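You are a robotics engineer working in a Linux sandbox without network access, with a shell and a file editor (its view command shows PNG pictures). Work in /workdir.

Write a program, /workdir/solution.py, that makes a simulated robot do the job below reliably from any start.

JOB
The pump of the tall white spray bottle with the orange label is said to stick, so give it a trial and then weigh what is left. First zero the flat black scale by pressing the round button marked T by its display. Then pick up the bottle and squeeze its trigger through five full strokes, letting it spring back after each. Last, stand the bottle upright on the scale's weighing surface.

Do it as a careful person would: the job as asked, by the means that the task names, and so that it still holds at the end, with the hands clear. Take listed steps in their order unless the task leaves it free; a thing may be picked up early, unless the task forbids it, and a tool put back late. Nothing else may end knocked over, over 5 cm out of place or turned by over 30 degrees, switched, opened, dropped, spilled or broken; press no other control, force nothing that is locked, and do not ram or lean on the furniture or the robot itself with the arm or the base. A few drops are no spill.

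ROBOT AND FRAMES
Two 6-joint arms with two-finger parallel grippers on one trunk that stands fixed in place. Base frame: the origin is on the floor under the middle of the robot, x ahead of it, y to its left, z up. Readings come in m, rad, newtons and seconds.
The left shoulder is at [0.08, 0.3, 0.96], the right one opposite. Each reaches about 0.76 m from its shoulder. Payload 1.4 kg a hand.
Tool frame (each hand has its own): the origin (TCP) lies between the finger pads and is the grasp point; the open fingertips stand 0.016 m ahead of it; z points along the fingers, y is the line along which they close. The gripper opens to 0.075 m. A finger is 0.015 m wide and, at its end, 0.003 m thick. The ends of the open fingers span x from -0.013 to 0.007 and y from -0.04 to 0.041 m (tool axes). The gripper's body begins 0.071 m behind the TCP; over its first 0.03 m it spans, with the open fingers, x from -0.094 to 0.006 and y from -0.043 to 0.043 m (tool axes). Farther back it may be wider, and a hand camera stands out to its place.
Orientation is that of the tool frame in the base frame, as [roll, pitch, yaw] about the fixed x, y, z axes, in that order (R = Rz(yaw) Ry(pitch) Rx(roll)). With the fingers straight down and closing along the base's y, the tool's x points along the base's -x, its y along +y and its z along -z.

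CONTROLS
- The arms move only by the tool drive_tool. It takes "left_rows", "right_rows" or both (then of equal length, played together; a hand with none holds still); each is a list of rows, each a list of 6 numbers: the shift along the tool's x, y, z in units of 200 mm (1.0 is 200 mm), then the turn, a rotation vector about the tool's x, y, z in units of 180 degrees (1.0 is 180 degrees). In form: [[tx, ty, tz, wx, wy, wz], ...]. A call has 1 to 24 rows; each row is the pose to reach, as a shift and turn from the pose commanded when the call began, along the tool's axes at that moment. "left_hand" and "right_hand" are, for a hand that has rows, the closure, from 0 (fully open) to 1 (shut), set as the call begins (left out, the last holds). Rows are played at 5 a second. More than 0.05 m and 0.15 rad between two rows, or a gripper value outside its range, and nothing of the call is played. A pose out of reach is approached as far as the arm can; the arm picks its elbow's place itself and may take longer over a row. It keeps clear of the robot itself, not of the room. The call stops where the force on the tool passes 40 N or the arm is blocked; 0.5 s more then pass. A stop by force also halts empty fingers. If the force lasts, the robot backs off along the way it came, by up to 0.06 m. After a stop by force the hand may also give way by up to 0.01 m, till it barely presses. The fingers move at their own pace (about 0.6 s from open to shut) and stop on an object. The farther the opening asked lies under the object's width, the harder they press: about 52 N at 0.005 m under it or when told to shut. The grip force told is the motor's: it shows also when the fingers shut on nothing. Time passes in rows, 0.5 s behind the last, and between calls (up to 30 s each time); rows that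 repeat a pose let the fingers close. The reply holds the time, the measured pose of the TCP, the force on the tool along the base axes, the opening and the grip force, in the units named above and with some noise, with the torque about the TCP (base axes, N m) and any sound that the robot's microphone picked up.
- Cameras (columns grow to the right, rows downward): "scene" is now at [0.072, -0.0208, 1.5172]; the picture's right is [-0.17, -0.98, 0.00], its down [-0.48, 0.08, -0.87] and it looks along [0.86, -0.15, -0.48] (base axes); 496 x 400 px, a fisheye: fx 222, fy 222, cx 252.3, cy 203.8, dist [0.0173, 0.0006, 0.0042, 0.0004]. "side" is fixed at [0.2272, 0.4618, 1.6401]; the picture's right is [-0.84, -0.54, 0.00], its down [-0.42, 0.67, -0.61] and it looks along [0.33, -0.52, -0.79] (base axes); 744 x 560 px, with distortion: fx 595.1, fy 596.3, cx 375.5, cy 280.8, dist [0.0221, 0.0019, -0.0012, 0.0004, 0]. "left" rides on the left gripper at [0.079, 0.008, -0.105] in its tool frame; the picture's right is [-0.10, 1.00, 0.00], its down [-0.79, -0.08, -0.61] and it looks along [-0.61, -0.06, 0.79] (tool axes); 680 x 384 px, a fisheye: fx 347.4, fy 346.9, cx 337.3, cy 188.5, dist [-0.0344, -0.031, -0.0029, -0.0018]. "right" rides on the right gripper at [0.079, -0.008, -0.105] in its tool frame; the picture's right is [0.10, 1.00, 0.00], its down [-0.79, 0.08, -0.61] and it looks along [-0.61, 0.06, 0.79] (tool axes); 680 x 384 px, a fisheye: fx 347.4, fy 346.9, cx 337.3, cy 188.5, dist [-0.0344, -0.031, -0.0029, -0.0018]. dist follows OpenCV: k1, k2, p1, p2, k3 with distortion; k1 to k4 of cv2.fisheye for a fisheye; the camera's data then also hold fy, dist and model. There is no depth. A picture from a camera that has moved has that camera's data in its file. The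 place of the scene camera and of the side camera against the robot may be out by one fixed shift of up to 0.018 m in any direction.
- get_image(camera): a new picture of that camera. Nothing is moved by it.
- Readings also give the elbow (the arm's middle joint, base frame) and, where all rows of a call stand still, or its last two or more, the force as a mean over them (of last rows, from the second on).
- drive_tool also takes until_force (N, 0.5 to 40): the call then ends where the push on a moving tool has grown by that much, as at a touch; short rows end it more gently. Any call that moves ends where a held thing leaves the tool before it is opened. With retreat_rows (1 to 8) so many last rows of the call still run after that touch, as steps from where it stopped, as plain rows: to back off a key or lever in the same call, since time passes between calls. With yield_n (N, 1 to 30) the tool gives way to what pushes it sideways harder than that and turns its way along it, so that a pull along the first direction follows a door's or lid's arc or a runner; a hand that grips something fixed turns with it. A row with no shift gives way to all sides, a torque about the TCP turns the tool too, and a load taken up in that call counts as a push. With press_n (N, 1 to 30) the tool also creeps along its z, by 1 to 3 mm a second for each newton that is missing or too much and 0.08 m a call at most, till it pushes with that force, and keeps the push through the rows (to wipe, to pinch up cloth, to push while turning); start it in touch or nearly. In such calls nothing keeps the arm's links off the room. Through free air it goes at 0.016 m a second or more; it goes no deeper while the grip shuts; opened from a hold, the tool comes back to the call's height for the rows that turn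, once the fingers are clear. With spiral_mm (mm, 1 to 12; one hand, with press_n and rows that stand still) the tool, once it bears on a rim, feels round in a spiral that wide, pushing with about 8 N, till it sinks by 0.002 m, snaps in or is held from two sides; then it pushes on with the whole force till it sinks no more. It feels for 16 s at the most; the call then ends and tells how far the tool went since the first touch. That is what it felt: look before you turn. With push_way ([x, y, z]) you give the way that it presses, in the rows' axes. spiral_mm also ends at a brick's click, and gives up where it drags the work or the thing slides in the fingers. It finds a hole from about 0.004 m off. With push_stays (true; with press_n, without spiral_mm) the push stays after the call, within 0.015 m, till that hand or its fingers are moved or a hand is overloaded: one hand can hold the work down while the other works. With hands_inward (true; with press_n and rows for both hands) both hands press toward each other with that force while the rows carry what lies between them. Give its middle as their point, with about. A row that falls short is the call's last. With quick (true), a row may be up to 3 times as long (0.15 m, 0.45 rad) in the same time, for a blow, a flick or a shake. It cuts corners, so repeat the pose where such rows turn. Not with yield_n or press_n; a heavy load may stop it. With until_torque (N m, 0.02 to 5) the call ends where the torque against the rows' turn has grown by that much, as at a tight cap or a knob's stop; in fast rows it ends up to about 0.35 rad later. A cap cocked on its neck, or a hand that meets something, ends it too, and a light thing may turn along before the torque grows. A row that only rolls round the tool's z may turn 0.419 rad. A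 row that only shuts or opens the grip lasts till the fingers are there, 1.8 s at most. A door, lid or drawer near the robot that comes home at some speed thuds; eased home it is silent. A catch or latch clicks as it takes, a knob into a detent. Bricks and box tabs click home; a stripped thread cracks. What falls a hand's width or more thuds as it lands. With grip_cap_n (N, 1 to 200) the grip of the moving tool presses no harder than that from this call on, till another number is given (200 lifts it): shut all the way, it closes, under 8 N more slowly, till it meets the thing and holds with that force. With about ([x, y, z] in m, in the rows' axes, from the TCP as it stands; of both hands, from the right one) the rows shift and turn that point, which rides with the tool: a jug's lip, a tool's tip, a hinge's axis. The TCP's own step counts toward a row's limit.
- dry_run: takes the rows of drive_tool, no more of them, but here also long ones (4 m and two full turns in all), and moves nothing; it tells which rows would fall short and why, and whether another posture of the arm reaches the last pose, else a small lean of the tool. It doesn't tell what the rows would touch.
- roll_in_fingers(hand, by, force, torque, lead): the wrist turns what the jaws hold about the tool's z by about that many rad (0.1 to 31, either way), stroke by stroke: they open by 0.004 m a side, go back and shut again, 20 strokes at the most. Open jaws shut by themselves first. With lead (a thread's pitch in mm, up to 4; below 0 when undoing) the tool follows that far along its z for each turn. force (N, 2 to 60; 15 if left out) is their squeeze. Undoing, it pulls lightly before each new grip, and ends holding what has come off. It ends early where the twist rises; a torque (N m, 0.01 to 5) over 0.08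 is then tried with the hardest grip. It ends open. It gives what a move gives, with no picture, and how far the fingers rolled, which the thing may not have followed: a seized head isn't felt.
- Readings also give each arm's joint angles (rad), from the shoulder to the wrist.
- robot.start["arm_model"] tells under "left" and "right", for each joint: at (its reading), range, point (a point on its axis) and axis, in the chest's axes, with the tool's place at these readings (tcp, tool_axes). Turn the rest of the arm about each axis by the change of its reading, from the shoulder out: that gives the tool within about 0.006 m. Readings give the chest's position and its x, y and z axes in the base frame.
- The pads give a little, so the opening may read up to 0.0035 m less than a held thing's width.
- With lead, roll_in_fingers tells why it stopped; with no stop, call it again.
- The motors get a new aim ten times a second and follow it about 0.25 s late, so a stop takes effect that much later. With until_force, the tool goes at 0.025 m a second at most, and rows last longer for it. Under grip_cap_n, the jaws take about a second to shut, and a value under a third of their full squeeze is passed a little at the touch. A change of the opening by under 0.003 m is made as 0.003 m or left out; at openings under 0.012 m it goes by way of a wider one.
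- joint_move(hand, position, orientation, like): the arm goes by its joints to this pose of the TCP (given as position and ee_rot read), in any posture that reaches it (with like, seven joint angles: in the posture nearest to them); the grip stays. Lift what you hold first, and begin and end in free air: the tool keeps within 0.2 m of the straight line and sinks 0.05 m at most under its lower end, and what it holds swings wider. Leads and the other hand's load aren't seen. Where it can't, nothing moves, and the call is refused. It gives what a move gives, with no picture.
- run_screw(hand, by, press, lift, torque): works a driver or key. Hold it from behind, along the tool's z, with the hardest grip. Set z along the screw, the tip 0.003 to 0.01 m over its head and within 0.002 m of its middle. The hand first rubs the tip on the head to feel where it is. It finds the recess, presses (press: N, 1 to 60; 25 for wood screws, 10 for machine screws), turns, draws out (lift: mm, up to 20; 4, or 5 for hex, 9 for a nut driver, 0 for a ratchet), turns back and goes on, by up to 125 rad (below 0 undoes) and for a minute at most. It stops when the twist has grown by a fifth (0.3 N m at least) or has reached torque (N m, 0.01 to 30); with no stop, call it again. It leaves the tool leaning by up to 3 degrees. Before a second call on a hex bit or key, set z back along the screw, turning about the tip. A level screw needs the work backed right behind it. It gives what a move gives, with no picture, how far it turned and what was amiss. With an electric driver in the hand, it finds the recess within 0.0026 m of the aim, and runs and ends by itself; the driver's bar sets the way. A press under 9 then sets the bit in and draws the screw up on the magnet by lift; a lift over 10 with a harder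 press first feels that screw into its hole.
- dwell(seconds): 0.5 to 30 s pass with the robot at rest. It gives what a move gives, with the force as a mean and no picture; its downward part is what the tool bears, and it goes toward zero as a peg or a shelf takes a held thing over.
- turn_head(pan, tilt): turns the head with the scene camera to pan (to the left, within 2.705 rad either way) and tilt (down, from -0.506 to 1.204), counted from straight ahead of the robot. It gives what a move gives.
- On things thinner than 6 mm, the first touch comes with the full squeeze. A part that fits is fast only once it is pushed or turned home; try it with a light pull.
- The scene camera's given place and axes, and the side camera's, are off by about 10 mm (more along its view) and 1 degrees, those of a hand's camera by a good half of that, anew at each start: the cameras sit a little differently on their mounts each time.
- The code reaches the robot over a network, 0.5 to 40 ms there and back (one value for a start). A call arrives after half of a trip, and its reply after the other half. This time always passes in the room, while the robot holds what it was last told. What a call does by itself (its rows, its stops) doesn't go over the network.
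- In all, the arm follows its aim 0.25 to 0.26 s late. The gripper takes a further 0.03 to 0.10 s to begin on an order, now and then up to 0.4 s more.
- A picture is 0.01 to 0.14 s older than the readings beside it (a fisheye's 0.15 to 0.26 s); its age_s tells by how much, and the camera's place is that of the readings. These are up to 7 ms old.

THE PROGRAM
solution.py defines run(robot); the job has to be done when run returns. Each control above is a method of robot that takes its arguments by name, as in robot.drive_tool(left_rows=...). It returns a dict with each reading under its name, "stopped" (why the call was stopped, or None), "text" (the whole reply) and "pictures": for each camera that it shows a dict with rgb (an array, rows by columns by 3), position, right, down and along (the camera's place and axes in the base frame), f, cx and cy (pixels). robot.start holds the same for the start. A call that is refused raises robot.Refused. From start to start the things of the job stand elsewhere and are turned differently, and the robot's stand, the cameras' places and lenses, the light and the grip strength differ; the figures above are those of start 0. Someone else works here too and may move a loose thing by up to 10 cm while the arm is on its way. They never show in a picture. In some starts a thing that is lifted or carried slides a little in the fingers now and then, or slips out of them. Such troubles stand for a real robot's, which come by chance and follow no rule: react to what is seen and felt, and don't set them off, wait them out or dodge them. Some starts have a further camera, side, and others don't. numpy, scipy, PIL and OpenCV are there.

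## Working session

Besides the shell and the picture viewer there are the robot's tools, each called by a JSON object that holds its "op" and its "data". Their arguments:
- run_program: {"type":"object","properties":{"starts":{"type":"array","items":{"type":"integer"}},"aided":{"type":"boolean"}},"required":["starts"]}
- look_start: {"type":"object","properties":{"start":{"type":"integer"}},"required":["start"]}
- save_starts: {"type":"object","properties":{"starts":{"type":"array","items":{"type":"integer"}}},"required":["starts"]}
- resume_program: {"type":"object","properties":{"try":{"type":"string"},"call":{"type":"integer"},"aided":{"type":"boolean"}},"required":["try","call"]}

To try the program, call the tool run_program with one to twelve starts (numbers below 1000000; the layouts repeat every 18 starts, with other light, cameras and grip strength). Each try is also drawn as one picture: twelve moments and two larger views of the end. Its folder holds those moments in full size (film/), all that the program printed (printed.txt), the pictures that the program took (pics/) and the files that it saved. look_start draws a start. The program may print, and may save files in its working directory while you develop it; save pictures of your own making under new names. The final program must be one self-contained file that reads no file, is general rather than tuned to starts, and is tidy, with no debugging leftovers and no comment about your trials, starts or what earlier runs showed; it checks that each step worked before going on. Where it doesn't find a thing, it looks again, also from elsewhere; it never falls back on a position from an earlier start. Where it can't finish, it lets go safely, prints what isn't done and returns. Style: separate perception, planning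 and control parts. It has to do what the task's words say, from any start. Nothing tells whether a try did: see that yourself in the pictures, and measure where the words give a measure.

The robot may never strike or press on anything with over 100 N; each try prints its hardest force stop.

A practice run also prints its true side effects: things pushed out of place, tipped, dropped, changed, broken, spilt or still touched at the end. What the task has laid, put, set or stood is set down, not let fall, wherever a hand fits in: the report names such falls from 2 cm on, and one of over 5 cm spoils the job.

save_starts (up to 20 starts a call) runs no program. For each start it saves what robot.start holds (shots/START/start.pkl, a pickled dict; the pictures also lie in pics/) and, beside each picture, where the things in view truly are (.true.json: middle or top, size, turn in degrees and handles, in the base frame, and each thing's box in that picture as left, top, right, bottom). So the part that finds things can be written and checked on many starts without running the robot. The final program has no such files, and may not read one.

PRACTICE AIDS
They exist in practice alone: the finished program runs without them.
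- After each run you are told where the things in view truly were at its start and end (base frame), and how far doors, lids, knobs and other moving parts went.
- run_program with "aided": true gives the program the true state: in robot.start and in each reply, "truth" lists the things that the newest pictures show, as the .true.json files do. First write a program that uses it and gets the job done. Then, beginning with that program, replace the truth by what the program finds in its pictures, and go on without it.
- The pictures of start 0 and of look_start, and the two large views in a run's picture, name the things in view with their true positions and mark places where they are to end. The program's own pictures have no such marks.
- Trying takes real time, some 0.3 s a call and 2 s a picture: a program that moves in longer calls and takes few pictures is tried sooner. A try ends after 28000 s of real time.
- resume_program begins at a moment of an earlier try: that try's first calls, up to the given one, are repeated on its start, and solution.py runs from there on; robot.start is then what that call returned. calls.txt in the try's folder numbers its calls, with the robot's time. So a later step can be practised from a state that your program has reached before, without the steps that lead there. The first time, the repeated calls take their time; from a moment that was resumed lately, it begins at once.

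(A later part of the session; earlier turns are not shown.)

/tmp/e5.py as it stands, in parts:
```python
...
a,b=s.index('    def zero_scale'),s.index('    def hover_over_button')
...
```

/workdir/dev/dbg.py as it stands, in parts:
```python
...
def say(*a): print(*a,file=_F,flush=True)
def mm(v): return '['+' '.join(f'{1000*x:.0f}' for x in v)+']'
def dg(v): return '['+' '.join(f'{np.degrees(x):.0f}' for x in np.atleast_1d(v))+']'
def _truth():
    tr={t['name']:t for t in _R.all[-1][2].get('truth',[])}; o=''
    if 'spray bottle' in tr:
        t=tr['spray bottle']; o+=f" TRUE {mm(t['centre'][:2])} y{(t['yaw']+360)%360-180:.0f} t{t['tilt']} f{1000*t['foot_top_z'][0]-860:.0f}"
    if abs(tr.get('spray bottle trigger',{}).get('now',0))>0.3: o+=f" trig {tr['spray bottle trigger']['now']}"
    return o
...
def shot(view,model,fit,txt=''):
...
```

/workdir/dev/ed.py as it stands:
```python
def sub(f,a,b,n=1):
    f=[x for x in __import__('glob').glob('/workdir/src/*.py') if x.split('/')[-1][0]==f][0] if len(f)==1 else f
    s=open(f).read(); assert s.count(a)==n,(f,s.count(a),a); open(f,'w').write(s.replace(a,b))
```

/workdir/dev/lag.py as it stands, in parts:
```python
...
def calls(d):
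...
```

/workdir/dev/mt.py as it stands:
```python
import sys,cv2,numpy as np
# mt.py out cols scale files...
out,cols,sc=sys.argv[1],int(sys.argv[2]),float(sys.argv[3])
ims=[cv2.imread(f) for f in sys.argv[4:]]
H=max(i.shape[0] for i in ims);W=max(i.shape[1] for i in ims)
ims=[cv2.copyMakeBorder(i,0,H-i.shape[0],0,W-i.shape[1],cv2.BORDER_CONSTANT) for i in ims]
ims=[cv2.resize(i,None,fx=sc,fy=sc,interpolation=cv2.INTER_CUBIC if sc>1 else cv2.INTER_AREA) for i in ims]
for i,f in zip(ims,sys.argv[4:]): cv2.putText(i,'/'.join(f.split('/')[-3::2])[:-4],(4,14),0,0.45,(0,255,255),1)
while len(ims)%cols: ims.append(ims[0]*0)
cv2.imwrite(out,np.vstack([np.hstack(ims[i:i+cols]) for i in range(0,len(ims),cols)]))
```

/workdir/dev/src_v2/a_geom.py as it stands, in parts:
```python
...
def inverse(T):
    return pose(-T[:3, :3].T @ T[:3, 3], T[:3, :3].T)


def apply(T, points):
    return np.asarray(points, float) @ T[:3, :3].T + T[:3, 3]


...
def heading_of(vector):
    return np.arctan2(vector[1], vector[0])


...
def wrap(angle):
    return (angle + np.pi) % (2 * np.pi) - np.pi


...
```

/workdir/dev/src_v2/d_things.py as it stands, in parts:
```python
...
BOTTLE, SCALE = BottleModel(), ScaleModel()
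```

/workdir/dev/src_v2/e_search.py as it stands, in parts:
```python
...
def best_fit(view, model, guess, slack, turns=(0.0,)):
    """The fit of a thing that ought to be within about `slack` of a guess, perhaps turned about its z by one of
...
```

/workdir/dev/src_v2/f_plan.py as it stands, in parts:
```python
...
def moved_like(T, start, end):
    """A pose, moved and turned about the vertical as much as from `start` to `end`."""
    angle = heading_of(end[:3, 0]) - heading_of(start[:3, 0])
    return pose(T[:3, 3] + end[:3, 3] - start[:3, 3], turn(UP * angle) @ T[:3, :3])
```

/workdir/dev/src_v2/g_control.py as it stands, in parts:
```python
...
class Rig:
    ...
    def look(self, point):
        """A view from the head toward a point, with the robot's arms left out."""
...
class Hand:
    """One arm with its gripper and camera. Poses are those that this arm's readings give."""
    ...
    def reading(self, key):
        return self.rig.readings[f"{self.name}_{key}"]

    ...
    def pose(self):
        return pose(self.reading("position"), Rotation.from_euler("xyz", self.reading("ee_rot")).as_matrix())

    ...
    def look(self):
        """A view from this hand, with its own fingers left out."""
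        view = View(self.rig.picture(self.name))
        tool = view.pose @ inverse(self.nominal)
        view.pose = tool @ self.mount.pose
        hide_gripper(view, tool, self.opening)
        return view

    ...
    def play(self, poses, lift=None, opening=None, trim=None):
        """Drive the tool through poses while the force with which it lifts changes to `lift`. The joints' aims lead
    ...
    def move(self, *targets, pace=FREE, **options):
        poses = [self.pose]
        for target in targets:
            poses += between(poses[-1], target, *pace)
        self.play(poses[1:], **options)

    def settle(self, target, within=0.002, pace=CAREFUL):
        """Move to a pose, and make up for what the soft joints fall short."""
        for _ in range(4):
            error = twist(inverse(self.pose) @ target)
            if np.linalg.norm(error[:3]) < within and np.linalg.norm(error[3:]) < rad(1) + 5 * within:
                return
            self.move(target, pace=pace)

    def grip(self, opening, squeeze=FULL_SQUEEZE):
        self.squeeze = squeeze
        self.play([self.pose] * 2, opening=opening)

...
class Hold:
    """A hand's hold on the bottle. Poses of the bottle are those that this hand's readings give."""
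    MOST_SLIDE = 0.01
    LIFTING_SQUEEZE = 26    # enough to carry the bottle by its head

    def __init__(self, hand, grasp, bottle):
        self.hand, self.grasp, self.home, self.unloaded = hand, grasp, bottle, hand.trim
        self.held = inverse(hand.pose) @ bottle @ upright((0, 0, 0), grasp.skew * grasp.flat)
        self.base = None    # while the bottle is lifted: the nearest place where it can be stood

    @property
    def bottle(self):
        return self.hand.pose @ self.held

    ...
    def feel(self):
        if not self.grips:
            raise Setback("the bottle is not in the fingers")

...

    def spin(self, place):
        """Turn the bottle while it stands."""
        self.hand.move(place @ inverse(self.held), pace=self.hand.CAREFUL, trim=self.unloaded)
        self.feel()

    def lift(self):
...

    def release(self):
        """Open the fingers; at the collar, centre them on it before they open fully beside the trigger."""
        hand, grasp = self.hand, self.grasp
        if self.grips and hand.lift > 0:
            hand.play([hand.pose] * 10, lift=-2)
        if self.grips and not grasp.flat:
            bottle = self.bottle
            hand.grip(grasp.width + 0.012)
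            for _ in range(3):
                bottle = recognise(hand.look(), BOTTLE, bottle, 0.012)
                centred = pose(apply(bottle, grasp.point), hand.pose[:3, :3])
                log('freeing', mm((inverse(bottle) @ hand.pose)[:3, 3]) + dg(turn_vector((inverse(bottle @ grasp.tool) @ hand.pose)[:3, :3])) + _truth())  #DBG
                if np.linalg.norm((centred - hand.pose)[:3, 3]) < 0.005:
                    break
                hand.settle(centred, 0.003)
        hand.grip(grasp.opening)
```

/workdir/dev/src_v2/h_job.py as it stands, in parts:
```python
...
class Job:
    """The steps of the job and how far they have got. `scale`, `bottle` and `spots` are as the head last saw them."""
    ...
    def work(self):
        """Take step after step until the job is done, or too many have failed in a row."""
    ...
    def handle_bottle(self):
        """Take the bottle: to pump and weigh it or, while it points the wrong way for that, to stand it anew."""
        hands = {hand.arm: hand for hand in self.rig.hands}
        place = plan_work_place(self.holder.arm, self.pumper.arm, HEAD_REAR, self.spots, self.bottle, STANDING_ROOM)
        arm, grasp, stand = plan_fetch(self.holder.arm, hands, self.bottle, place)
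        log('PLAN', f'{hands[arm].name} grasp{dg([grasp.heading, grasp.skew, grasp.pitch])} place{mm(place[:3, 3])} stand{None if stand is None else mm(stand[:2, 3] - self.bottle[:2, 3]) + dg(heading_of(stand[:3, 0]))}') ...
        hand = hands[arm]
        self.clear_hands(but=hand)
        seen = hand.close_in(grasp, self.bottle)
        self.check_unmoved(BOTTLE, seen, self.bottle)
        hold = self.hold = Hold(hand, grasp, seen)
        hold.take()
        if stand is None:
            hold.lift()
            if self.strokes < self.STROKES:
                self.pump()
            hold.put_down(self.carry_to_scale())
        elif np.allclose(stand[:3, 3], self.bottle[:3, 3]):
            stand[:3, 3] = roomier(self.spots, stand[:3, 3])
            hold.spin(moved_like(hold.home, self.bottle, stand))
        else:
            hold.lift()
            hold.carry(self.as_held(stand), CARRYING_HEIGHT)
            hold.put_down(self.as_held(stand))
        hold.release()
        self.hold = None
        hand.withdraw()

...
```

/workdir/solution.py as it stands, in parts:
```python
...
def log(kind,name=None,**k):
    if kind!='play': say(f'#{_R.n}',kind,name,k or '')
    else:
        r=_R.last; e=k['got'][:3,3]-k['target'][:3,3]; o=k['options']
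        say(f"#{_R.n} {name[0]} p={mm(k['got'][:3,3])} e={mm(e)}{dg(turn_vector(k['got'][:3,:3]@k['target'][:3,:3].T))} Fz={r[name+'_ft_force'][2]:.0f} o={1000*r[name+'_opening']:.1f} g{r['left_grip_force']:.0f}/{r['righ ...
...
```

{"op": "run_program", "data": {"starts": [659,409,515,407], "aided": true}}

```text
start 659: the program ran to its end; ended at 1131 s after 267 calls; force stops 0; side effects: spray tipped; spray on the floor; picture: runs/038_start659/film.png
truly, at the start (base frame, m): parts scale tare button middle [0.529, 0.045, 0.879], slid to -0.0 (shut 0.0, open 0.002); spray bottle middle [0.556, -0.068, 0.995], turned 10.0 degrees; spray bottle trigger middle [0.519, -0.075, 1.085], turned to -0.0 degrees (shut 0.0, open 20.0); parts scale pan top [0.633, 0.1, 0.878], turned -90.0 degrees; big nut middle [0.55, 0.48, 0.864], turned -50.0 degrees; long bolt middle [0.591, 0.531, 0.865], turned 20.0 degrees; parts scale middle [0.615, 0.1, 0.869], turned -90.0 degrees; big nut middle [0.642, 0.505, 0.864], turned -70.0 degrees; big nut middle [0.66, 0.485, 0.864], turned -90.0 degrees; wire brush middle [0.756, 0.27, 0.88], turned -88.0 degrees; long bolt middle [0.647, 0.568, 0.865], turned -138.0 degrees; right workbench drawer middle [0.729, -0.369, 0.735], slid to 0.0 (shut 0.0, open 0.544); left workbench drawer middle [0.729, 0.369, 0.735], slid to 0.0 (shut 0.0, open 0.544); long bolt middle [0.698, 0.518, 0.865], turned -98.0 degrees; cross screwdriver middle [0.775, -0.38, 0.875], turned 98.0 degrees; vice screw bar middle [0.41, 0.7, 0.906], turned to 0.0 degrees (shut 0.0, open 200.0)
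truly, at the end (base frame, m): parts scale tare button middle [0.529, 0.046, 0.879], slid to -0.0 (shut 0.0, open 0.002); spray bottle middle [0.612, 0.505, 0.027], turned -116.0 degrees; spray bottle trigger middle [0.548, 0.578, 0.025], turned to -0.0 degrees (shut 0.0, open 20.0); parts scale pan top [0.633, 0.1, 0.878], turned -90.0 degrees; big nut middle [0.55, 0.48, 0.864], turned -50.0 degrees; parts scale middle [0.615, 0.1, 0.869], turned -90.0 degrees; long bolt middle [0.591, 0.531, 0.865], turned 20.0 degrees; big nut middle [0.642, 0.505, 0.864], turned -70.0 degrees; big nut middle [0.66, 0.485, 0.864], turned -90.0 degrees; vice screw bar middle [0.41, 0.7, 0.906], turned to 0.0 degrees (shut 0.0, open 200.0); vice jaw middle [0.485, 0.7, 0.93], slid to 0.0 (shut 0.0, open 0.08)
truly, parts that move: parts scale tare button slides from 0 (shut) to 2 (open) mm: -0 at the start, -0 to -0 on the way, -0 at the end; spray bottle trigger turns from 0 (shut) to 20 (open) degrees: -0 at the start, -0 to -0 on the way, -0 at the end; right workbench drawer slides from 0 (shut) to 544 (open) mm: 0 at the start, 0 to 0 on the way, 0 at the end; left workbench drawer slides from 0 (shut) to 544 (open) mm: 0 at the start, 0 to 0 on the way, 0 at the end; vice screw bar turns from 0 (shut) to 200 (open) degrees: 0 at the start, 0 to 0 on the way, 0 at the end; vice jaw slides from 0 (shut) to 80 (open) mm: 0 at the start, 0 to 0 on the way, 0 at the end; bracket bolt turns from 0 (shut) to 200 (open) degrees: 0 at the start, 0 to 0 on the way, 0 at the end; started nail slides from 0 (shut) to 24 (open) mm: 0 at the start, 0 to 0 on the way, 0 at the end
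Setback: the bottle was not found standing
Setback: the bottle was not found standing
Setback: the bottle was not found standing
calls 267 t=1131 cpu=748

start 409: the program ran to its end; ended at 110 s after 58 calls; force stops 0; side effects: none; picture: runs/038_start409/film.png
truly, at the start (base frame, m): parts scale tare button middle [0.579, 0.045, 0.879], slid to -0.0 (shut 0.0, open 0.002); spray bottle middle [0.568, -0.063, 0.995], turned -64.0 degrees; spray bottle trigger middle [0.552, -0.03, 1.085], turned to -0.0 degrees (shut 0.0, open 20.0); parts scale pan top [0.683, 0.1, 0.878], turned -90.0 degrees; big nut middle [0.6, 0.48, 0.864], turned -50.0 degrees; parts scale middle [0.665, 0.1, 0.869], turned -90.0 degrees; big nut middle [0.692, 0.505, 0.864], turned -70.0 degrees; big nut middle [0.71, 0.485, 0.864], turned -90.0 degrees; long bolt middle [0.697, 0.568, 0.865], turned -138.0 degrees; long bolt middle [0.748, 0.518, 0.865], turned -98.0 degrees; wire brush middle [0.806, 0.27, 0.88], turned -88.0 degrees; right workbench drawer middle [0.779, -0.369, 0.735], slid to 0.0 (shut 0.0, open 0.544); left workbench drawer middle [0.779, 0.369, 0.735], slid to 0.0 (shut 0.0, open 0.544); vice jaw middle [0.535, 0.7, 0.93], slid to 0.0 (shut 0.0, open 0.08); cross screwdriver middle [0.825, -0.38, 0.875], turned 98.0 degrees
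truly, at the end (base frame, m): parts scale tare button middle [0.579, 0.045, 0.879], slid to -0.0 (shut 0.0, open 0.002); spray bottle middle [0.627, -0.067, 0.995], turned 167.0 degrees; spray bottle trigger middle [0.662, -0.075, 1.085], turned to -0.0 degrees (shut 0.0, open 20.0); parts scale pan top [0.683, 0.1, 0.878], turned -90.0 degrees; parts scale middle [0.665, 0.1, 0.869], turned -90.0 degrees; big nut middle [0.6, 0.48, 0.864], turned -50.0 degrees; long bolt middle [0.641, 0.531, 0.865], turned 20.0 degrees; hammer middle [0.848, -0.09, 0.876], turned -93.0 degrees; vice screw bar middle [0.46, 0.7, 0.906], turned to 0.0 degrees (shut 0.0, open 200.0)
truly, parts that move: parts scale tare button slides from 0 (shut) to 2 (open) mm: -0 at the start, -0 to -0 on the way, -0 at the end; spray bottle trigger turns from 0 (shut) to 20 (open) degrees: -0 at the start, -0 to -0 on the way, -0 at the end; right workbench drawer slides from 0 (shut) to 544 (open) mm: 0 at the start, 0 to 0 on the way, 0 at the end; left workbench drawer slides from 0 (shut) to 544 (open) mm: 0 at the start, 0 to 0 on the way, 0 at the end; vice jaw slides from 0 (shut) to 80 (open) mm: 0 at the start, 0 to 0 on the way, 0 at the end; vice screw bar turns from 0 (shut) to 200 (open) degrees: 0 at the start, 0 to 0 on the way, 0 at the end; started screw turns from 0 (shut) to 1656 (open) degrees: 0 at the start, 0 to 0 on the way, 0 at the end; started nail slides from 0 (shut) to 24 (open) mm: 0 at the start, 0 to 0 on the way, 0 at the end
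calls 58 t=110 cpu=34

start 515: the program ran to its end; ended at 83 s after 48 calls; force stops 0; side effects: none; picture: runs/038_start515/film.png
truly, at the start (base frame, m): parts scale tare button middle [0.529, 0.045, 0.879], slid to -0.0 (shut 0.0, open 0.002); spray bottle middle [0.556, -0.068, 0.995], turned 10.0 degrees; spray bottle trigger middle [0.519, -0.075, 1.085], turned to -0.0 degrees (shut 0.0, open 20.0); parts scale pan top [0.633, 0.1, 0.878], turned -90.0 degrees; big nut middle [0.55, 0.48, 0.864], turned -50.0 degrees; parts scale middle [0.615, 0.1, 0.869], turned -90.0 degrees; long bolt middle [0.591, 0.531, 0.865], turned 20.0 degrees; big nut middle [0.642, 0.505, 0.864], turned -70.0 degrees; big nut middle [0.66, 0.485, 0.864], turned -90.0 degrees; wire brush middle [0.756, 0.27, 0.88], turned -88.0 degrees; right workbench drawer middle [0.729, -0.369, 0.735], slid to 0.0 (shut 0.0, open 0.544); left workbench drawer middle [0.729, 0.369, 0.735], slid to 0.0 (shut 0.0, open 0.544); long bolt middle [0.647, 0.568, 0.865], turned -138.0 degrees; long bolt middle [0.698, 0.518, 0.865], turned -98.0 degrees; cross screwdriver middle [0.775, -0.38, 0.875], turned 98.0 degrees; hammer middle [0.798, -0.09, 0.876], turned -93.0 degrees
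truly, at the end (base frame, m): parts scale tare button middle [0.529, 0.045, 0.879], slid to -0.0 (shut 0.0, open 0.002); spray bottle middle [0.573, -0.052, 0.995], turned 100.0 degrees; spray bottle trigger middle [0.58, -0.088, 1.085], turned to -0.0 degrees (shut 0.0, open 20.0); parts scale pan top [0.633, 0.1, 0.878], turned -90.0 degrees; big nut middle [0.55, 0.48, 0.864], turned -50.0 degrees; parts scale middle [0.615, 0.1, 0.869], turned -90.0 degrees; long bolt middle [0.591, 0.531, 0.865], turned 20.0 degrees; hammer middle [0.798, -0.09, 0.876], turned -93.0 degrees; vice screw bar middle [0.41, 0.7, 0.906], turned to 0.0 degrees (shut 0.0, open 200.0); vice jaw middle [0.485, 0.7, 0.93], slid to 0.0 (shut 0.0, open 0.08)
truly, parts that move: parts scale tare button slides from 0 (shut) to 2 (open) mm: -0 at the start, -0 to -0 on the way, -0 at the end; spray bottle trigger turns from 0 (shut) to 20 (open) degrees: -0 at the start, -0 to -0 on the way, -0 at the end; right workbench drawer slides from 0 (shut) to 544 (open) mm: 0 at the start, 0 to 0 on the way, 0 at the end; left workbench drawer slides from 0 (shut) to 544 (open) mm: 0 at the start, 0 to 0 on the way, 0 at the end; vice jaw slides from 0 (shut) to 80 (open) mm: 0 at the start, 0 to 0 on the way, 0 at the end; vice screw bar turns from 0 (shut) to 200 (open) degrees: 0 at the start, 0 to 0 on the way, 0 at the end; bracket bolt turns from 0 (shut) to 200 (open) degrees: 0 at the start, 0 to 0 on the way, 0 at the end; started nail slides from 0 (shut) to 24 (open) mm: 0 at the start, 0 to 0 on the way, 0 at the end
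calls 48 t=82 cpu=24

start 407: the program ran to its end; ended at 180 s after 117 calls; force stops 0; side effects: none; picture: runs/038_start407/film.png
truly, at the start (base frame, m): parts scale tare button middle [0.529, 0.045, 0.879], slid to -0.0 (shut 0.0, open 0.002); spray bottle middle [0.556, -0.068, 0.995], turned 10.0 degrees; spray bottle trigger middle [0.519, -0.075, 1.085], turned to -0.0 degrees (shut 0.0, open 20.0); parts scale pan top [0.633, 0.1, 0.878], turned -90.0 degrees; big nut middle [0.55, 0.48, 0.864], turned -50.0 degrees; parts scale middle [0.615, 0.1, 0.869], turned -90.0 degrees; long bolt middle [0.591, 0.531, 0.865], turned 20.0 degrees; big nut middle [0.642, 0.505, 0.864], turned -70.0 degrees; big nut middle [0.66, 0.485, 0.864], turned -90.0 degrees; wire brush middle [0.756, 0.27, 0.88], turned -88.0 degrees; right workbench drawer middle [0.729, -0.369, 0.735], slid to 0.0 (shut 0.0, open 0.544); left workbench drawer middle [0.729, 0.369, 0.735], slid to 0.0 (shut 0.0, open 0.544); long bolt middle [0.647, 0.568, 0.865], turned -138.0 degrees; long bolt middle [0.698, 0.518, 0.865], turned -98.0 degrees; cross screwdriver middle [0.775, -0.38, 0.875], turned 98.0 degrees; hammer middle [0.798, -0.09, 0.876], turned -93.0 degrees
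truly, at the end (base frame, m): parts scale tare button middle [0.529, 0.045, 0.879], slid to -0.0 (shut 0.0, open 0.002); spray bottle middle [0.558, -0.053, 0.995], turned 139.0 degrees; spray bottle trigger middle [0.586, -0.077, 1.085], turned to -0.0 degrees (shut 0.0, open 20.0); parts scale pan top [0.633, 0.1, 0.878], turned -90.0 degrees; big nut middle [0.55, 0.48, 0.864], turned -50.0 degrees; parts scale middle [0.615, 0.1, 0.869], turned -90.0 degrees; long bolt middle [0.591, 0.531, 0.865], turned 20.0 degrees; vice screw bar middle [0.41, 0.7, 0.906], turned to 0.0 degrees (shut 0.0, open 200.0); vice jaw middle [0.485, 0.7, 0.93], slid to 0.0 (shut 0.0, open 0.08); hammer middle [0.798, -0.09, 0.876], turned -93.0 degrees
truly, parts that move: parts scale tare button slides from 0 (shut) to 2 (open) mm: -0 at the start, -0 to -0 on the way, -0 at the end; spray bottle trigger turns from 0 (shut) to 20 (open) degrees: -0 at the start, -0 to -0 on the way, -0 at the end; right workbench drawer slides from 0 (shut) to 544 (open) mm: 0 at the start, 0 to 0 on the way, 0 at the end; left workbench drawer slides from 0 (shut) to 544 (open) mm: 0 at the start, 0 to 0 on the way, 0 at the end; vice jaw slides from 0 (shut) to 80 (open) mm: 0 at the start, 0 to 0 on the way, 0 at the end; vice screw bar turns from 0 (shut) to 200 (open) degrees: 0 at the start, 0 to 0 on the way, 0 at the end; bracket bolt turns from 0 (shut) to 200 (open) degrees: 0 at the start, 0 to 0 on the way, 0 at the end; started screw turns from 0 (shut) to 1656 (open) degrees: 0 at the start, 0 to 0 on the way, 0 at the end
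Setback: the bottle is not where it was expected
calls 117 t=180 cpu=48
```

```bash
cd /workdir; cp dev/final_v2.py solution.py; cat > dev/sp.sh <<'E'
#!/bin/bash
for f in runs/$1*/log.txt; do echo "== ${f:5:13}"; awk '/SPIN0/{p=1} /scenescale/{p=0} p&&!/^#[0-9]+ [lr] p=/&&!/freeing/' $f | sed 's/SEE bottle //' | cut -c1-110; done
E
chmod +x dev/sp.sh; dev/sp.sh 038; awk '/SPIN0/{p=1} /scenescale/{p=0} p' runs/038_start659/log.txt | cut -c1-130 | head -30
```

```text
== 038_start407/
SPIN0 left collar [8 2] [80]  TRUE [558 -68] y-171 t1 f0
SPIN1 [3]  TRUE [563 -66] y-170 t1 f0
SPIN2 [3 3 7]  TRUE [575 -61] y-90 t6 f-2
SPIN3 [3 2 3]  TRUE [576 -61] y-90 t6 f-2
#57 m=0.29 s=245 [561 -64 1076] up[2 1] h[-87] TRUE [576 -56] y-90 t4 f-2
#62 m=0.33 s=272 [558 -59 1080] up[-1 2] h[-87] TRUE [573 -53] y-89 t2 f-1
#66 m=0.36 s=265 [557 -56 1079] up[-1 3] h[-89] TRUE [572 -51] y-90 t2 f-1
SPIN0 right collar [-1 -14] [50]  TRUE [570 -48] y-90 t0 f0
SPIN1 [6]  TRUE [570 -47] y-90 t1 f0
SPIN2 [0 -0 7]  TRUE [568 -56] y-40 t4 f-2
SPIN3 [-0 0 4]  TRUE [568 -56] y-40 t4 f-2
#97 m=0.40 s=314 [547 -58 1070] up[-2 2] h[-32] TRUE [563 -52] y-40 t2 f-1
#102 m=0.38 s=275 [544 -52 1081] up[-4 -1] h[-37] TRUE [558 -53] y-40 t0 f0
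#106 m=0.39 s=316 [543 -49 1078] up[-3 0] h[-39] TRUE [558 -53] y-40 t0 f0
== 038_start409/
SPIN0 right collar [20 -1] [-50]  TRUE [568 -63] y116 t0 f0
SPIN1 [4]  TRUE [568 -62] y116 t0 f0
SPIN2 [-0 -0 4]  TRUE [594 -64] y66 t0 f0
SPIN3 [-1 1 3]  TRUE [593 -63] y66 t0 f0
#27 m=0.22 s=235 [596 -65 1055] up[3 3] h[66] TRUE [593 -63] y66 t0 f0
SPIN0 right flat [24 -5] [-70]  TRUE [595 -63] y57 t0 f0
SPIN1 [5]  TRUE [596 -62] y56 t0 f0
SPIN2 [0 2 4]  TRUE [627 -68] y-13 t1 f0
SPIN3 [-0 3 2]  TRUE [626 -68] y-13 t0 f0
== 038_start515/
SPIN0 left collar [8 2] [90]  TRUE [557 -68] y-170 t0 f0
SPIN1 [5]  TRUE [560 -70] y-169 t1 f0
SPIN2 [-1 -5 7]  TRUE [577 -66] y-81 t6 f-2
SPIN3 [-2 -5 3]  TRUE [576 -65] y-80 t5 f-2
#28 m=0.32 s=294 [558 -65 1076] up[-0 1] h[-80] TRUE [576 -60] y-80 t3 f-1
#33 m=0.29 s=262 [551 -59 1069] up[1 4] h[-78] TRUE [576 -55] y-80 t1 f-1
#38 m=0.40 s=321 [553 -56 1073] up[-0 4] h[-80] TRUE [573 -52] y-80 t0 f0
== 038_start659/
SPIN0 left collar [10 2] [90]  TRUE [556 -68] y-170 t0 f0
SPIN1 [3]  TRUE [558 -68] y-169 t1 f0
SPIN2 [-1 -2 4]  TRUE [576 -66] y-80 t6 f-2
SPIN3 [-2 -3 1]  TRUE [575 -65] y-79 t6 f-2
#29 m=0.34 s=281 [558 -67 1082] up[-0 1] h[-79] TRUE [574 -61] y-79 t4 f-1
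#34 m=0.31 s=304 [556 -61 1080] up[-0 3] h[-78] TRUE [575 -57] y-79 t2 f-1
#39 m=0.34 s=305 [558 -56 1084] up[-1 3] h[-78] TRUE [573 -55] y-79 t1 f-1
SPIN0 left collar [10 2] [90]  TRUE [556 -68] y-170 t0 f0
#24 l p=[548 -74 1076] e=[2 0 3][-0 -0 1] Fz=-3 o=32.4 g58/0 L4.0 lag0.111 
SPIN1 [3]  TRUE [558 -68] y-169 t1 f0
#25 l p=[553 -79 1083] e=[-4 -7 10][-2 -1 -45] Fz=-2 o=32.4 g58/0 L4.0 lag0.125 
#26 l p=[555 -74 1077] e=[-1 -2 4][-1 -0 -1] Fz=-4 o=32.4 g58/0 L4.0 lag0.093 
SPIN2 [-1 -2 4]  TRUE [576 -66] y-80 t6 f-2
#27 l p=[554 -75 1074] e=[-2 -3 1][-2 -0 0] Fz=3 o=32.4 g58/0 L-2.0 lag0.075 
SPIN3 [-2 -3 1]  TRUE [575 -65] y-79 t6 f-2
#28 l p=[554 -73 1075] e=[0 2 1][-0 -0 1] Fz=0 o=44.5 g1/0 L-2.0 lag0.080  left hand out of reach, approached as far as the arm ca
#29 SEE bottle m=0.34 s=281 [558 -67 1082] up[-0 1] h[-79] TRUE [574 -61] y-79 t4 f-1
#29 freeing [5 -5 193][-1 -2 2] TRUE [574 -61] y-79 t4 f-1 
#30 l p=[555 -67 1060] e=[1 1 -16][-1 -1 1] Fz=1 o=44.5 g0/0 L-2.0 lag0.099 
#31 l p=[552 -65 1057] e=[-2 3 -19][2 2 0] Fz=-3 o=44.5 g0/0 L-2.0 lag0.059 
#32 l p=[554 -67 1062] e=[-0 1 -15][2 2 -0] Fz=-4 o=44.5 g0/0 L-2.0 lag0.027 
#33 l p=[553 -66 1070] e=[-1 1 -7][1 1 -0] Fz=-5 o=44.5 g0/0 L-2.0 lag0.027 
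#34 SEE bottle m=0.31 s=304 [556 -61 1080] up[-0 3] h[-78] TRUE [575 -57] y-79 t2 f-1
#34 freeing [5 -4 190][1 -2 5] TRUE [575 -57] y-79 t2 f-1 
#35 l p=[553 -66 1070] e=[1 -4 -5][1 0 -0] Fz=-5 o=44.5 g0/0 L-2.0 lag0.032 
#36 l p=[552 -63 1071] e=[-0 -1 -5][0 1 0] Fz=-4 o=44.5 g0/0 L-2.0 lag0.044 
#37 l p=[552 -62 1071] e=[-0 0 -4][0 0 -0] Fz=-4 o=44.5 g0/0 L-2.0 lag0.052 
#38 l p=[552 -62 1071] e=[-1 0 -4][0 0 -0] Fz=-6 o=44.3 g0/0 L-2.0 lag0.063 
#39 SEE bottle m=0.34 s=305 [558 -56 1084] up[-1 3] h[-78] TRUE [573 -55] y-79 t1 f-1
#39 freeing [3 -7 187][1 -0 7] TRUE [573 -55] y-79 t1 f-1 
#40 l p=[553 -59 1072] e=[-1 -2 -8][1 1 -0] Fz=-8 o=44.3 g0/0 L-2.0 lag0.081 
#41 l p=[554 -58 1072] e=[0 -1 -7][1 1 -0] Fz=-8 o=44.3 g0/0 L-2.0 lag0.103 
#42 l p=[554 -57 1074] e=[0 -0 -5][1 1 -0] Fz=-8 o=44.3 g0/0 L-2.0 lag0.122 
#43 l p=[553 -57 1075] e=[-0 0 -4][0 1 -0] Fz=-9 o=44.3 g0/0 L-2.0 lag0.136 
#44 l p=[552 -53 1093] e=[-1 4 18][-2 -2 1] Fz=-6 o=49.1 g0/0 L-2.0 lag0.078 
#45 l p=[436 -78 1126] e=[1 -0 37][-6 -4 0] Fz=-2 o=49.3 g0/0  
#46 l p=[308 297 1025] e=[-22 -3 -25][-5 2 1] Fz=-3 o=75.1 g0/0   heard: thud, thud
```

```bash
cd /workdir; cat > dev/t40.py <<'E'
import glob,re,numpy as np,pickle
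C=pickle.load(open('runs/038_start659/calls.pkl','rb'))
print(C[28][2]['text'][:420]); print(C[28][2]['left_joint angles'], C[0][2]['arm_model']['left']['range'])
E=[]
def see(l):
    m=re.search(r'm=([\d.]+).*up\[(\S+) (\S+)\] h\[(\S+)\]',l); return [float(x) for x in m.groups()]
for f in sorted(glob.glob('runs/0[1-9]*/log.txt')):
    L=open(f).read().split('\n')
    for i,l in enumerate(L):
        if 'PLAN' in l and 'stand[0 0]' in l and 'grasp[0' not in l and 'grasp[180' not in l:
            j=i+1
            while j<len(L) and ' held ' not in L[j] and 'PLAN' not in L[j]: j+=1
            if j==len(L) or ' held ' not in L[j]: continue
            b=[see(x) for x in L[i:j-1] if 'SEE bottle' in x][-1]
            k=j+1; a=None
            while k<len(L) and 'scenescale' not in L[k] and 'PLAN' not in L[k]:
                if 'freeing' in L[k]: a=see(L[k-1]); off=[float(x) for x in re.search(r'\[(.*?)\]',L[k]).group(1).split()]
                k+=1
            if a is None or abs(off[0])>4 or a[0]<.3: continue
            ang=np.radians((a[3]-b[3]+180)%360-180); u=complex(b[1],b[2]); w=complex(a[1],a[2])
            E.append([abs(u*np.exp(1j*k*ang)-w) for k in (0,.5,1)]+[abs(w)])
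            print(f[5:18],l.split()[2],u,w,round(np.degrees(ang)),np.round(E[-1],1))
print(np.sqrt(np.mean(np.square(E),0)),np.max(E,0))
E
python3 dev/t40.py
```

```text
t: 52.1
left_position: [0.5542, -0.0727, 1.0749]
left_ee_rot: [0.689, 1.527, 0.889]
left_ft_force: [0.4, -0.8, 0.4]
left_mean force: [1.13, -1.25, 0.53]
left_wrist_torque: [-0.04, -0.01, -0.05]
left_opening: 0.0445
left_grip_force: 0.6
left_joint angles: [0.89, 0.759, 0.0, 1.223, -0.485, 2.658, -0.091]
left_elbow: [0.187, 0.143, 1.151]
left hand out of reach, approached as far as the arm can: row 1 (row 1: the arm ca
[0.89, 0.759, 0.0, 1.223, -0.485, 2.658, -0.091] [[-2.58309, 3.01942], [-1.53589, 2.05949], [0.0, 0.0], [0.03491, 3.05433], [-1.53589, 1.53589], [0.03491, 3.10669], [-2.05949, 2.05949]]
010_start13/l left (1-0j) (-0-3j) -58 [3.2 2.7 2.2 3. ]
010_start4/lo right (5+1j) (3+2j) 71 [2.2 1.8 3.8 3.6]
011_start110/ right (2-2j) (2+2j) 86 [4.  2.3 0.2 2.8]
012_start122/ right (3+2j) (3+2j) 60 [0.  1.9 3.6 3.6]
013_start206/ right (2-2j) (2-0j) 48 [2.  1.2 0.8 2. ]
014_start224/ right (2-2j) (2+1j) 80 [3.  1.5 0.7 2.2]
015_start306/ right -1j (1+7j) 59 [8.1 7.9 7.5 7.1]
015_start308/ right (2-2j) (1+1j) 81 [3.2 2.2 1.4 1.4]
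015_start310/ left (-2+1j) (1+0j) 53 [3.2 3.2 3.2 1. ]
018_start404/ right (1-2j) (1-0j) 77 [2.  1.4 1.3 1. ]
018_start407/ right (-2-3j) (2+7j) 58 [10.8 10.8 10.3  7.3]
018_start410/ right (7+1j) (3+3j) 60 [4.5 2.9 3.6 4.2]
018_start412/ left (-1-1j) (2-1j) 78 [3.  2.2 1.2 2.2]
018_start412/ right (1+3j) (-3+4j) 55 [4.1 2.7 1.8 5. ]
024_start404/ right (2-2j) (1+0j) 71 [2.2 1.8 2.  1. ]
024_start409/ left (2-0j) (-1-1j) -67 [3.2 2.7 2.  1.4]
029_start504/ right -0j (-4+4j) 53 [5.7 5.7 5.7 5.7]
029_start506/ right (2-1j) (1+0j) 78 [1.4 1.3 1.8 1. ]
029_start508/ left (-2+1j) (-0+0j) 28 [2.2 2.2 2.2 0. ]
029_start508/ right (4+1j) (4+1j) 68 [0.  2.4 4.6 4.1]
029_start518/ right (5+2j) (3+2j) 60 [2.  2.3 4.  3.6]
029_start520/ right (1+2j) (-4+3j) 53 [5.1 4.1 3.2 5. ]
030_start13/l left (2-0j) (1-5j) -68 [5.1 3.9 3.2 5.1]
038_start407/ left (-1-2j) (-1+3j) 70 [5.  5.4 5.3 3.2]
038_start407/ right (-2-3j) (-3+0j) 50 [3.2 4.3 5.3 3. ]
038_start515/ left (-3+1j) (-0+4j) 88 [4.2 6.1 7.1 4. ]
038_start659/ left (-3+1j) (-1+3j) 90 [2.8 4.8 6.  3.2]
[4.15442647 4.03343836 4.19356205 3.6968455 ] [10.77032961 10.83918536 10.29877336  7.28010989]
```

```bash
cd /workdir; python3 - <<'E'
import pickle,glob,re,collections
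C=pickle.load(open('runs/038_start659/calls.pkl','rb'))
print([l for l in C[28][2]['text'].split('\n') if 'reach' in l], C[28][1])
cnt=collections.Counter()
for f in glob.glob('runs/0[123]*/calls.pkl'):
    for k,a,r in pickle.load(open(f,'rb')):
        for l in r.get('text','').split('\n'):
            if 'out of reach' in l: cnt[re.sub(r'[\d.]+','N',l)[:170]]+=1
for k,v in cnt.most_common(6): print(v,k)
E
```

```text
["left hand out of reach, approached as far as the arm can: row 1 (row 1: the arm can't take that pose from this posture; short by 0.0 m and 0.07 rad)"] {'left_rows': [[3.6975625672397427e-06, 6.050572201529714e-06, -3.6015109200482343e-06, 9.064841504711327e-07, -9.307712617366265e-07, -3.0155083147610133e-07], [3.6975625672397427e-06, 6.050572201529714e-06, -3.6015109200482343e-06, 9.064841504798866e-07, -9.307712617371795e-07, -3.0155083147610133e-07], [3.6975625672397427e-06, 6.050572201529714e-06, -3.6015109200482343e-06, 9.064841504798727e-07, -9.307712617373168e-07, -3.0155083147610133e-07]], 'left_hand': 0.41333333333333333, 'grip_cap_n': 200}
9 left hand out of reach, approached as far as the arm can: row N (row N: the arm can't take that pose from this posture; short by N m and N rad)
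7 right hand out of reach, approached as far as the arm can: row N (row N: the arm can't take that pose from this posture; short by N m and N rad)
```

```bash
cd /workdir; rm -f v/a.png; L=""; for r in 024_start409 029_start515 029_start517 030_start13 030_start504 038_start409; do n=$(grep -B1 -E "SETBACK the bottle is not where|freeing" runs/$r/log.txt | grep "SEE bottle" | head -1 | sed 's/#\([0-9]*\).*/\1/'); L="$L runs/$r/fit_$(printf %03d $n)_bottle.jpg"; done; echo $L; python3 dev/mt.py v/a.png 3 0.5 $L
```

```text
runs/024_start409/fit_045_bottle.jpg runs/029_start515/fit_044_bottle.jpg runs/029_start517/fit_052_bottle.jpg runs/030_start13/fit_042_bottle.jpg runs/030_start504/fit_043_bottle.jpg runs/038_start409/fit_027_bottle.jpg
```

View /workdir/v/a.png

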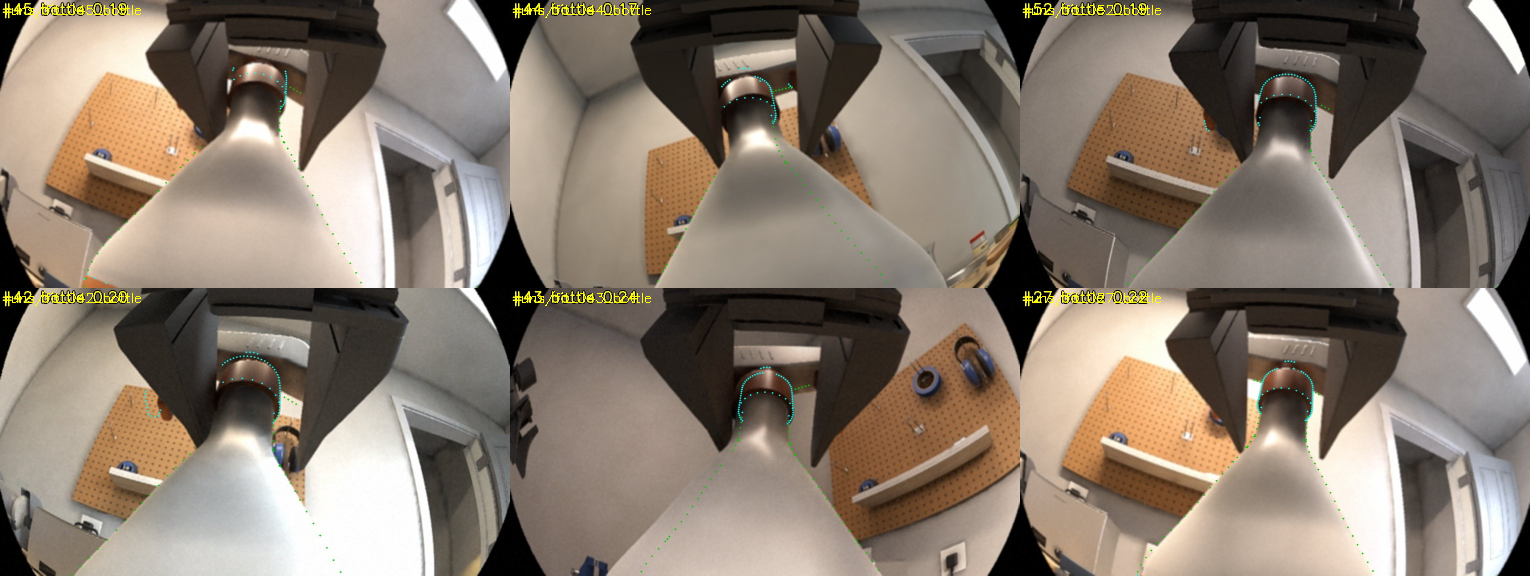

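```bash
cd /workdir; cat dev/ed.py; python3 - <<'E'
exec(open('dev/ed.py').read())
sub('g','''    LIFTING_SQUEEZE = 26    # enough to carry the bottle by its head
''','''    LIFTING_SQUEEZE = 26    # enough to carry the bottle by its head
    SPINNING_LIFT = 4       # about half of the bottle's weight
''')
sub('g','''    def spin(self, place):
        """Turn the bottle while it stands."""
        self.hand.move(place @ inverse(self.held), pace=self.hand.CAREFUL, trim=self.unloaded)
        self.feel()
''','''    def spin(self, tool):
        """Turn the bottle while it stands, bearing enough of its weight for its foot to slide along."""
        hand = self.hand
        log('SPIN0', f'{hand.name} {self.grasp.flat} ' + mm((tool - hand.pose)[:2, 3]) + dg(wrap(heading_of(tool[:3, 2]) - heading_of(hand.pose[:3, 2]))) + _truth())  #DBG
        hand.play([hand.pose] * 4, lift=self.SPINNING_LIFT, trim=self.unloaded)
        hand.move(tool, pace=hand.CAREFUL, trim=self.unloaded)
        hand.play([tool] * 6, lift=0, trim=self.unloaded)
        log('SPIN3', mm((hand.pose - tool)[:3, 3]) + _truth())  #DBG
        self.feel()
''')
s=open('src/g_control.py').read()
i=s.index('    def release(self):')
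s=s[:i]+'''    def release(self):
        hand, grasp = self.hand, self.grasp
        if self.grips and hand.lift > 0:
            hand.play([hand.pose] * 10, lift=-2)
        if self.grips and not grasp.flat:
            self.ease_off_collar()
        hand.grip(grasp.opening)
        log('open', mm(hand.pose[2:3, 3] - apply(self.home, grasp.point)[2]) + _truth())  #DBG

    def ease_off_collar(self):
        """Loosen the fingers, lower them clear of the head, and follow the collar until it does not lean on them."""
        hand, gripped = self.hand, apply(self.held, BOTTLE.pivot)
        axes, height = hand.pose[:3, :3], apply(self.home, self.grasp.point)[2] - 0.005
        hand.grip(self.grasp.width + 0.012)
        for _ in range(5):
            view = hand.look()
            fit = best_fit(view, BOTTLE, self.bottle, 0.012)
            shot(view, BOTTLE, fit, 'bottle')  #DBG
            _, across, along = np.clip(apply(inverse(hand.pose) @ fit.pose, BOTTLE.pivot) - gripped, -0.015, 0.015)
            log('ease', mm([across, along, hand.pose[2, 3] - height]) + f' Fz={hand.reading("ft_force")[2]:.0f} m={fit.match:.2f}' + _truth())  #DBG
            hand.settle(pose([*apply(hand.pose, (0, across, along))[:2], height], axes), 0.003)
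            if abs(across) < 0.0035 and abs(along) < 0.008:
                return
'''
open('src/g_control.py','w').write(s)
sub('h','hold.spin(moved_like(hold.home, self.bottle, stand))','hold.spin(moved_like(hand.pose, self.bottle, stand))')
E
cat > dev/x2.py <<'E'
_pf=plan_fetch
class _End(Exception): pass
def plan_fetch(*a):
    r=_pf(*a)
    if r[2] is None or not np.allclose(r[2][:3,3],a[2][:3,3]): raise _End
    return r
_wd=Hand.withdraw
def _withdraw(self):
    z=self.pose[2,3]; _wd(self); log('withdrawn',mm([self.pose[2,3]-z])+_truth())
Hand.withdraw=_withdraw
def run(robot):
    job=Job(robot); job.zeroed=True; job.MOST_VAIN_SURVEYS=1
    try: job.work()
    except _End: say('END',_truth())
E
cat > dev/sp.sh <<'E'
#!/bin/bash
for f in runs/$1*/log.txt; do echo "== ${f:5:13}"; grep -E "SPIN|ease|open|withdrawn|SETBACK|END" $f | sed 's/ TRUE//; s/^#[0-9]* //' | cut -c1-110; done
E
dev/build.sh dev/x2.py
```

```text
def sub(f,a,b,n=1):
    f=[x for x in __import__('glob').glob('/workdir/src/*.py') if x.split('/')[-1][0]==f][0] if len(f)==1 else f
    s=open(f).read(); assert s.count(a)==n,(f,s.count(a),a); open(f,'w').write(s.replace(a,b))
```

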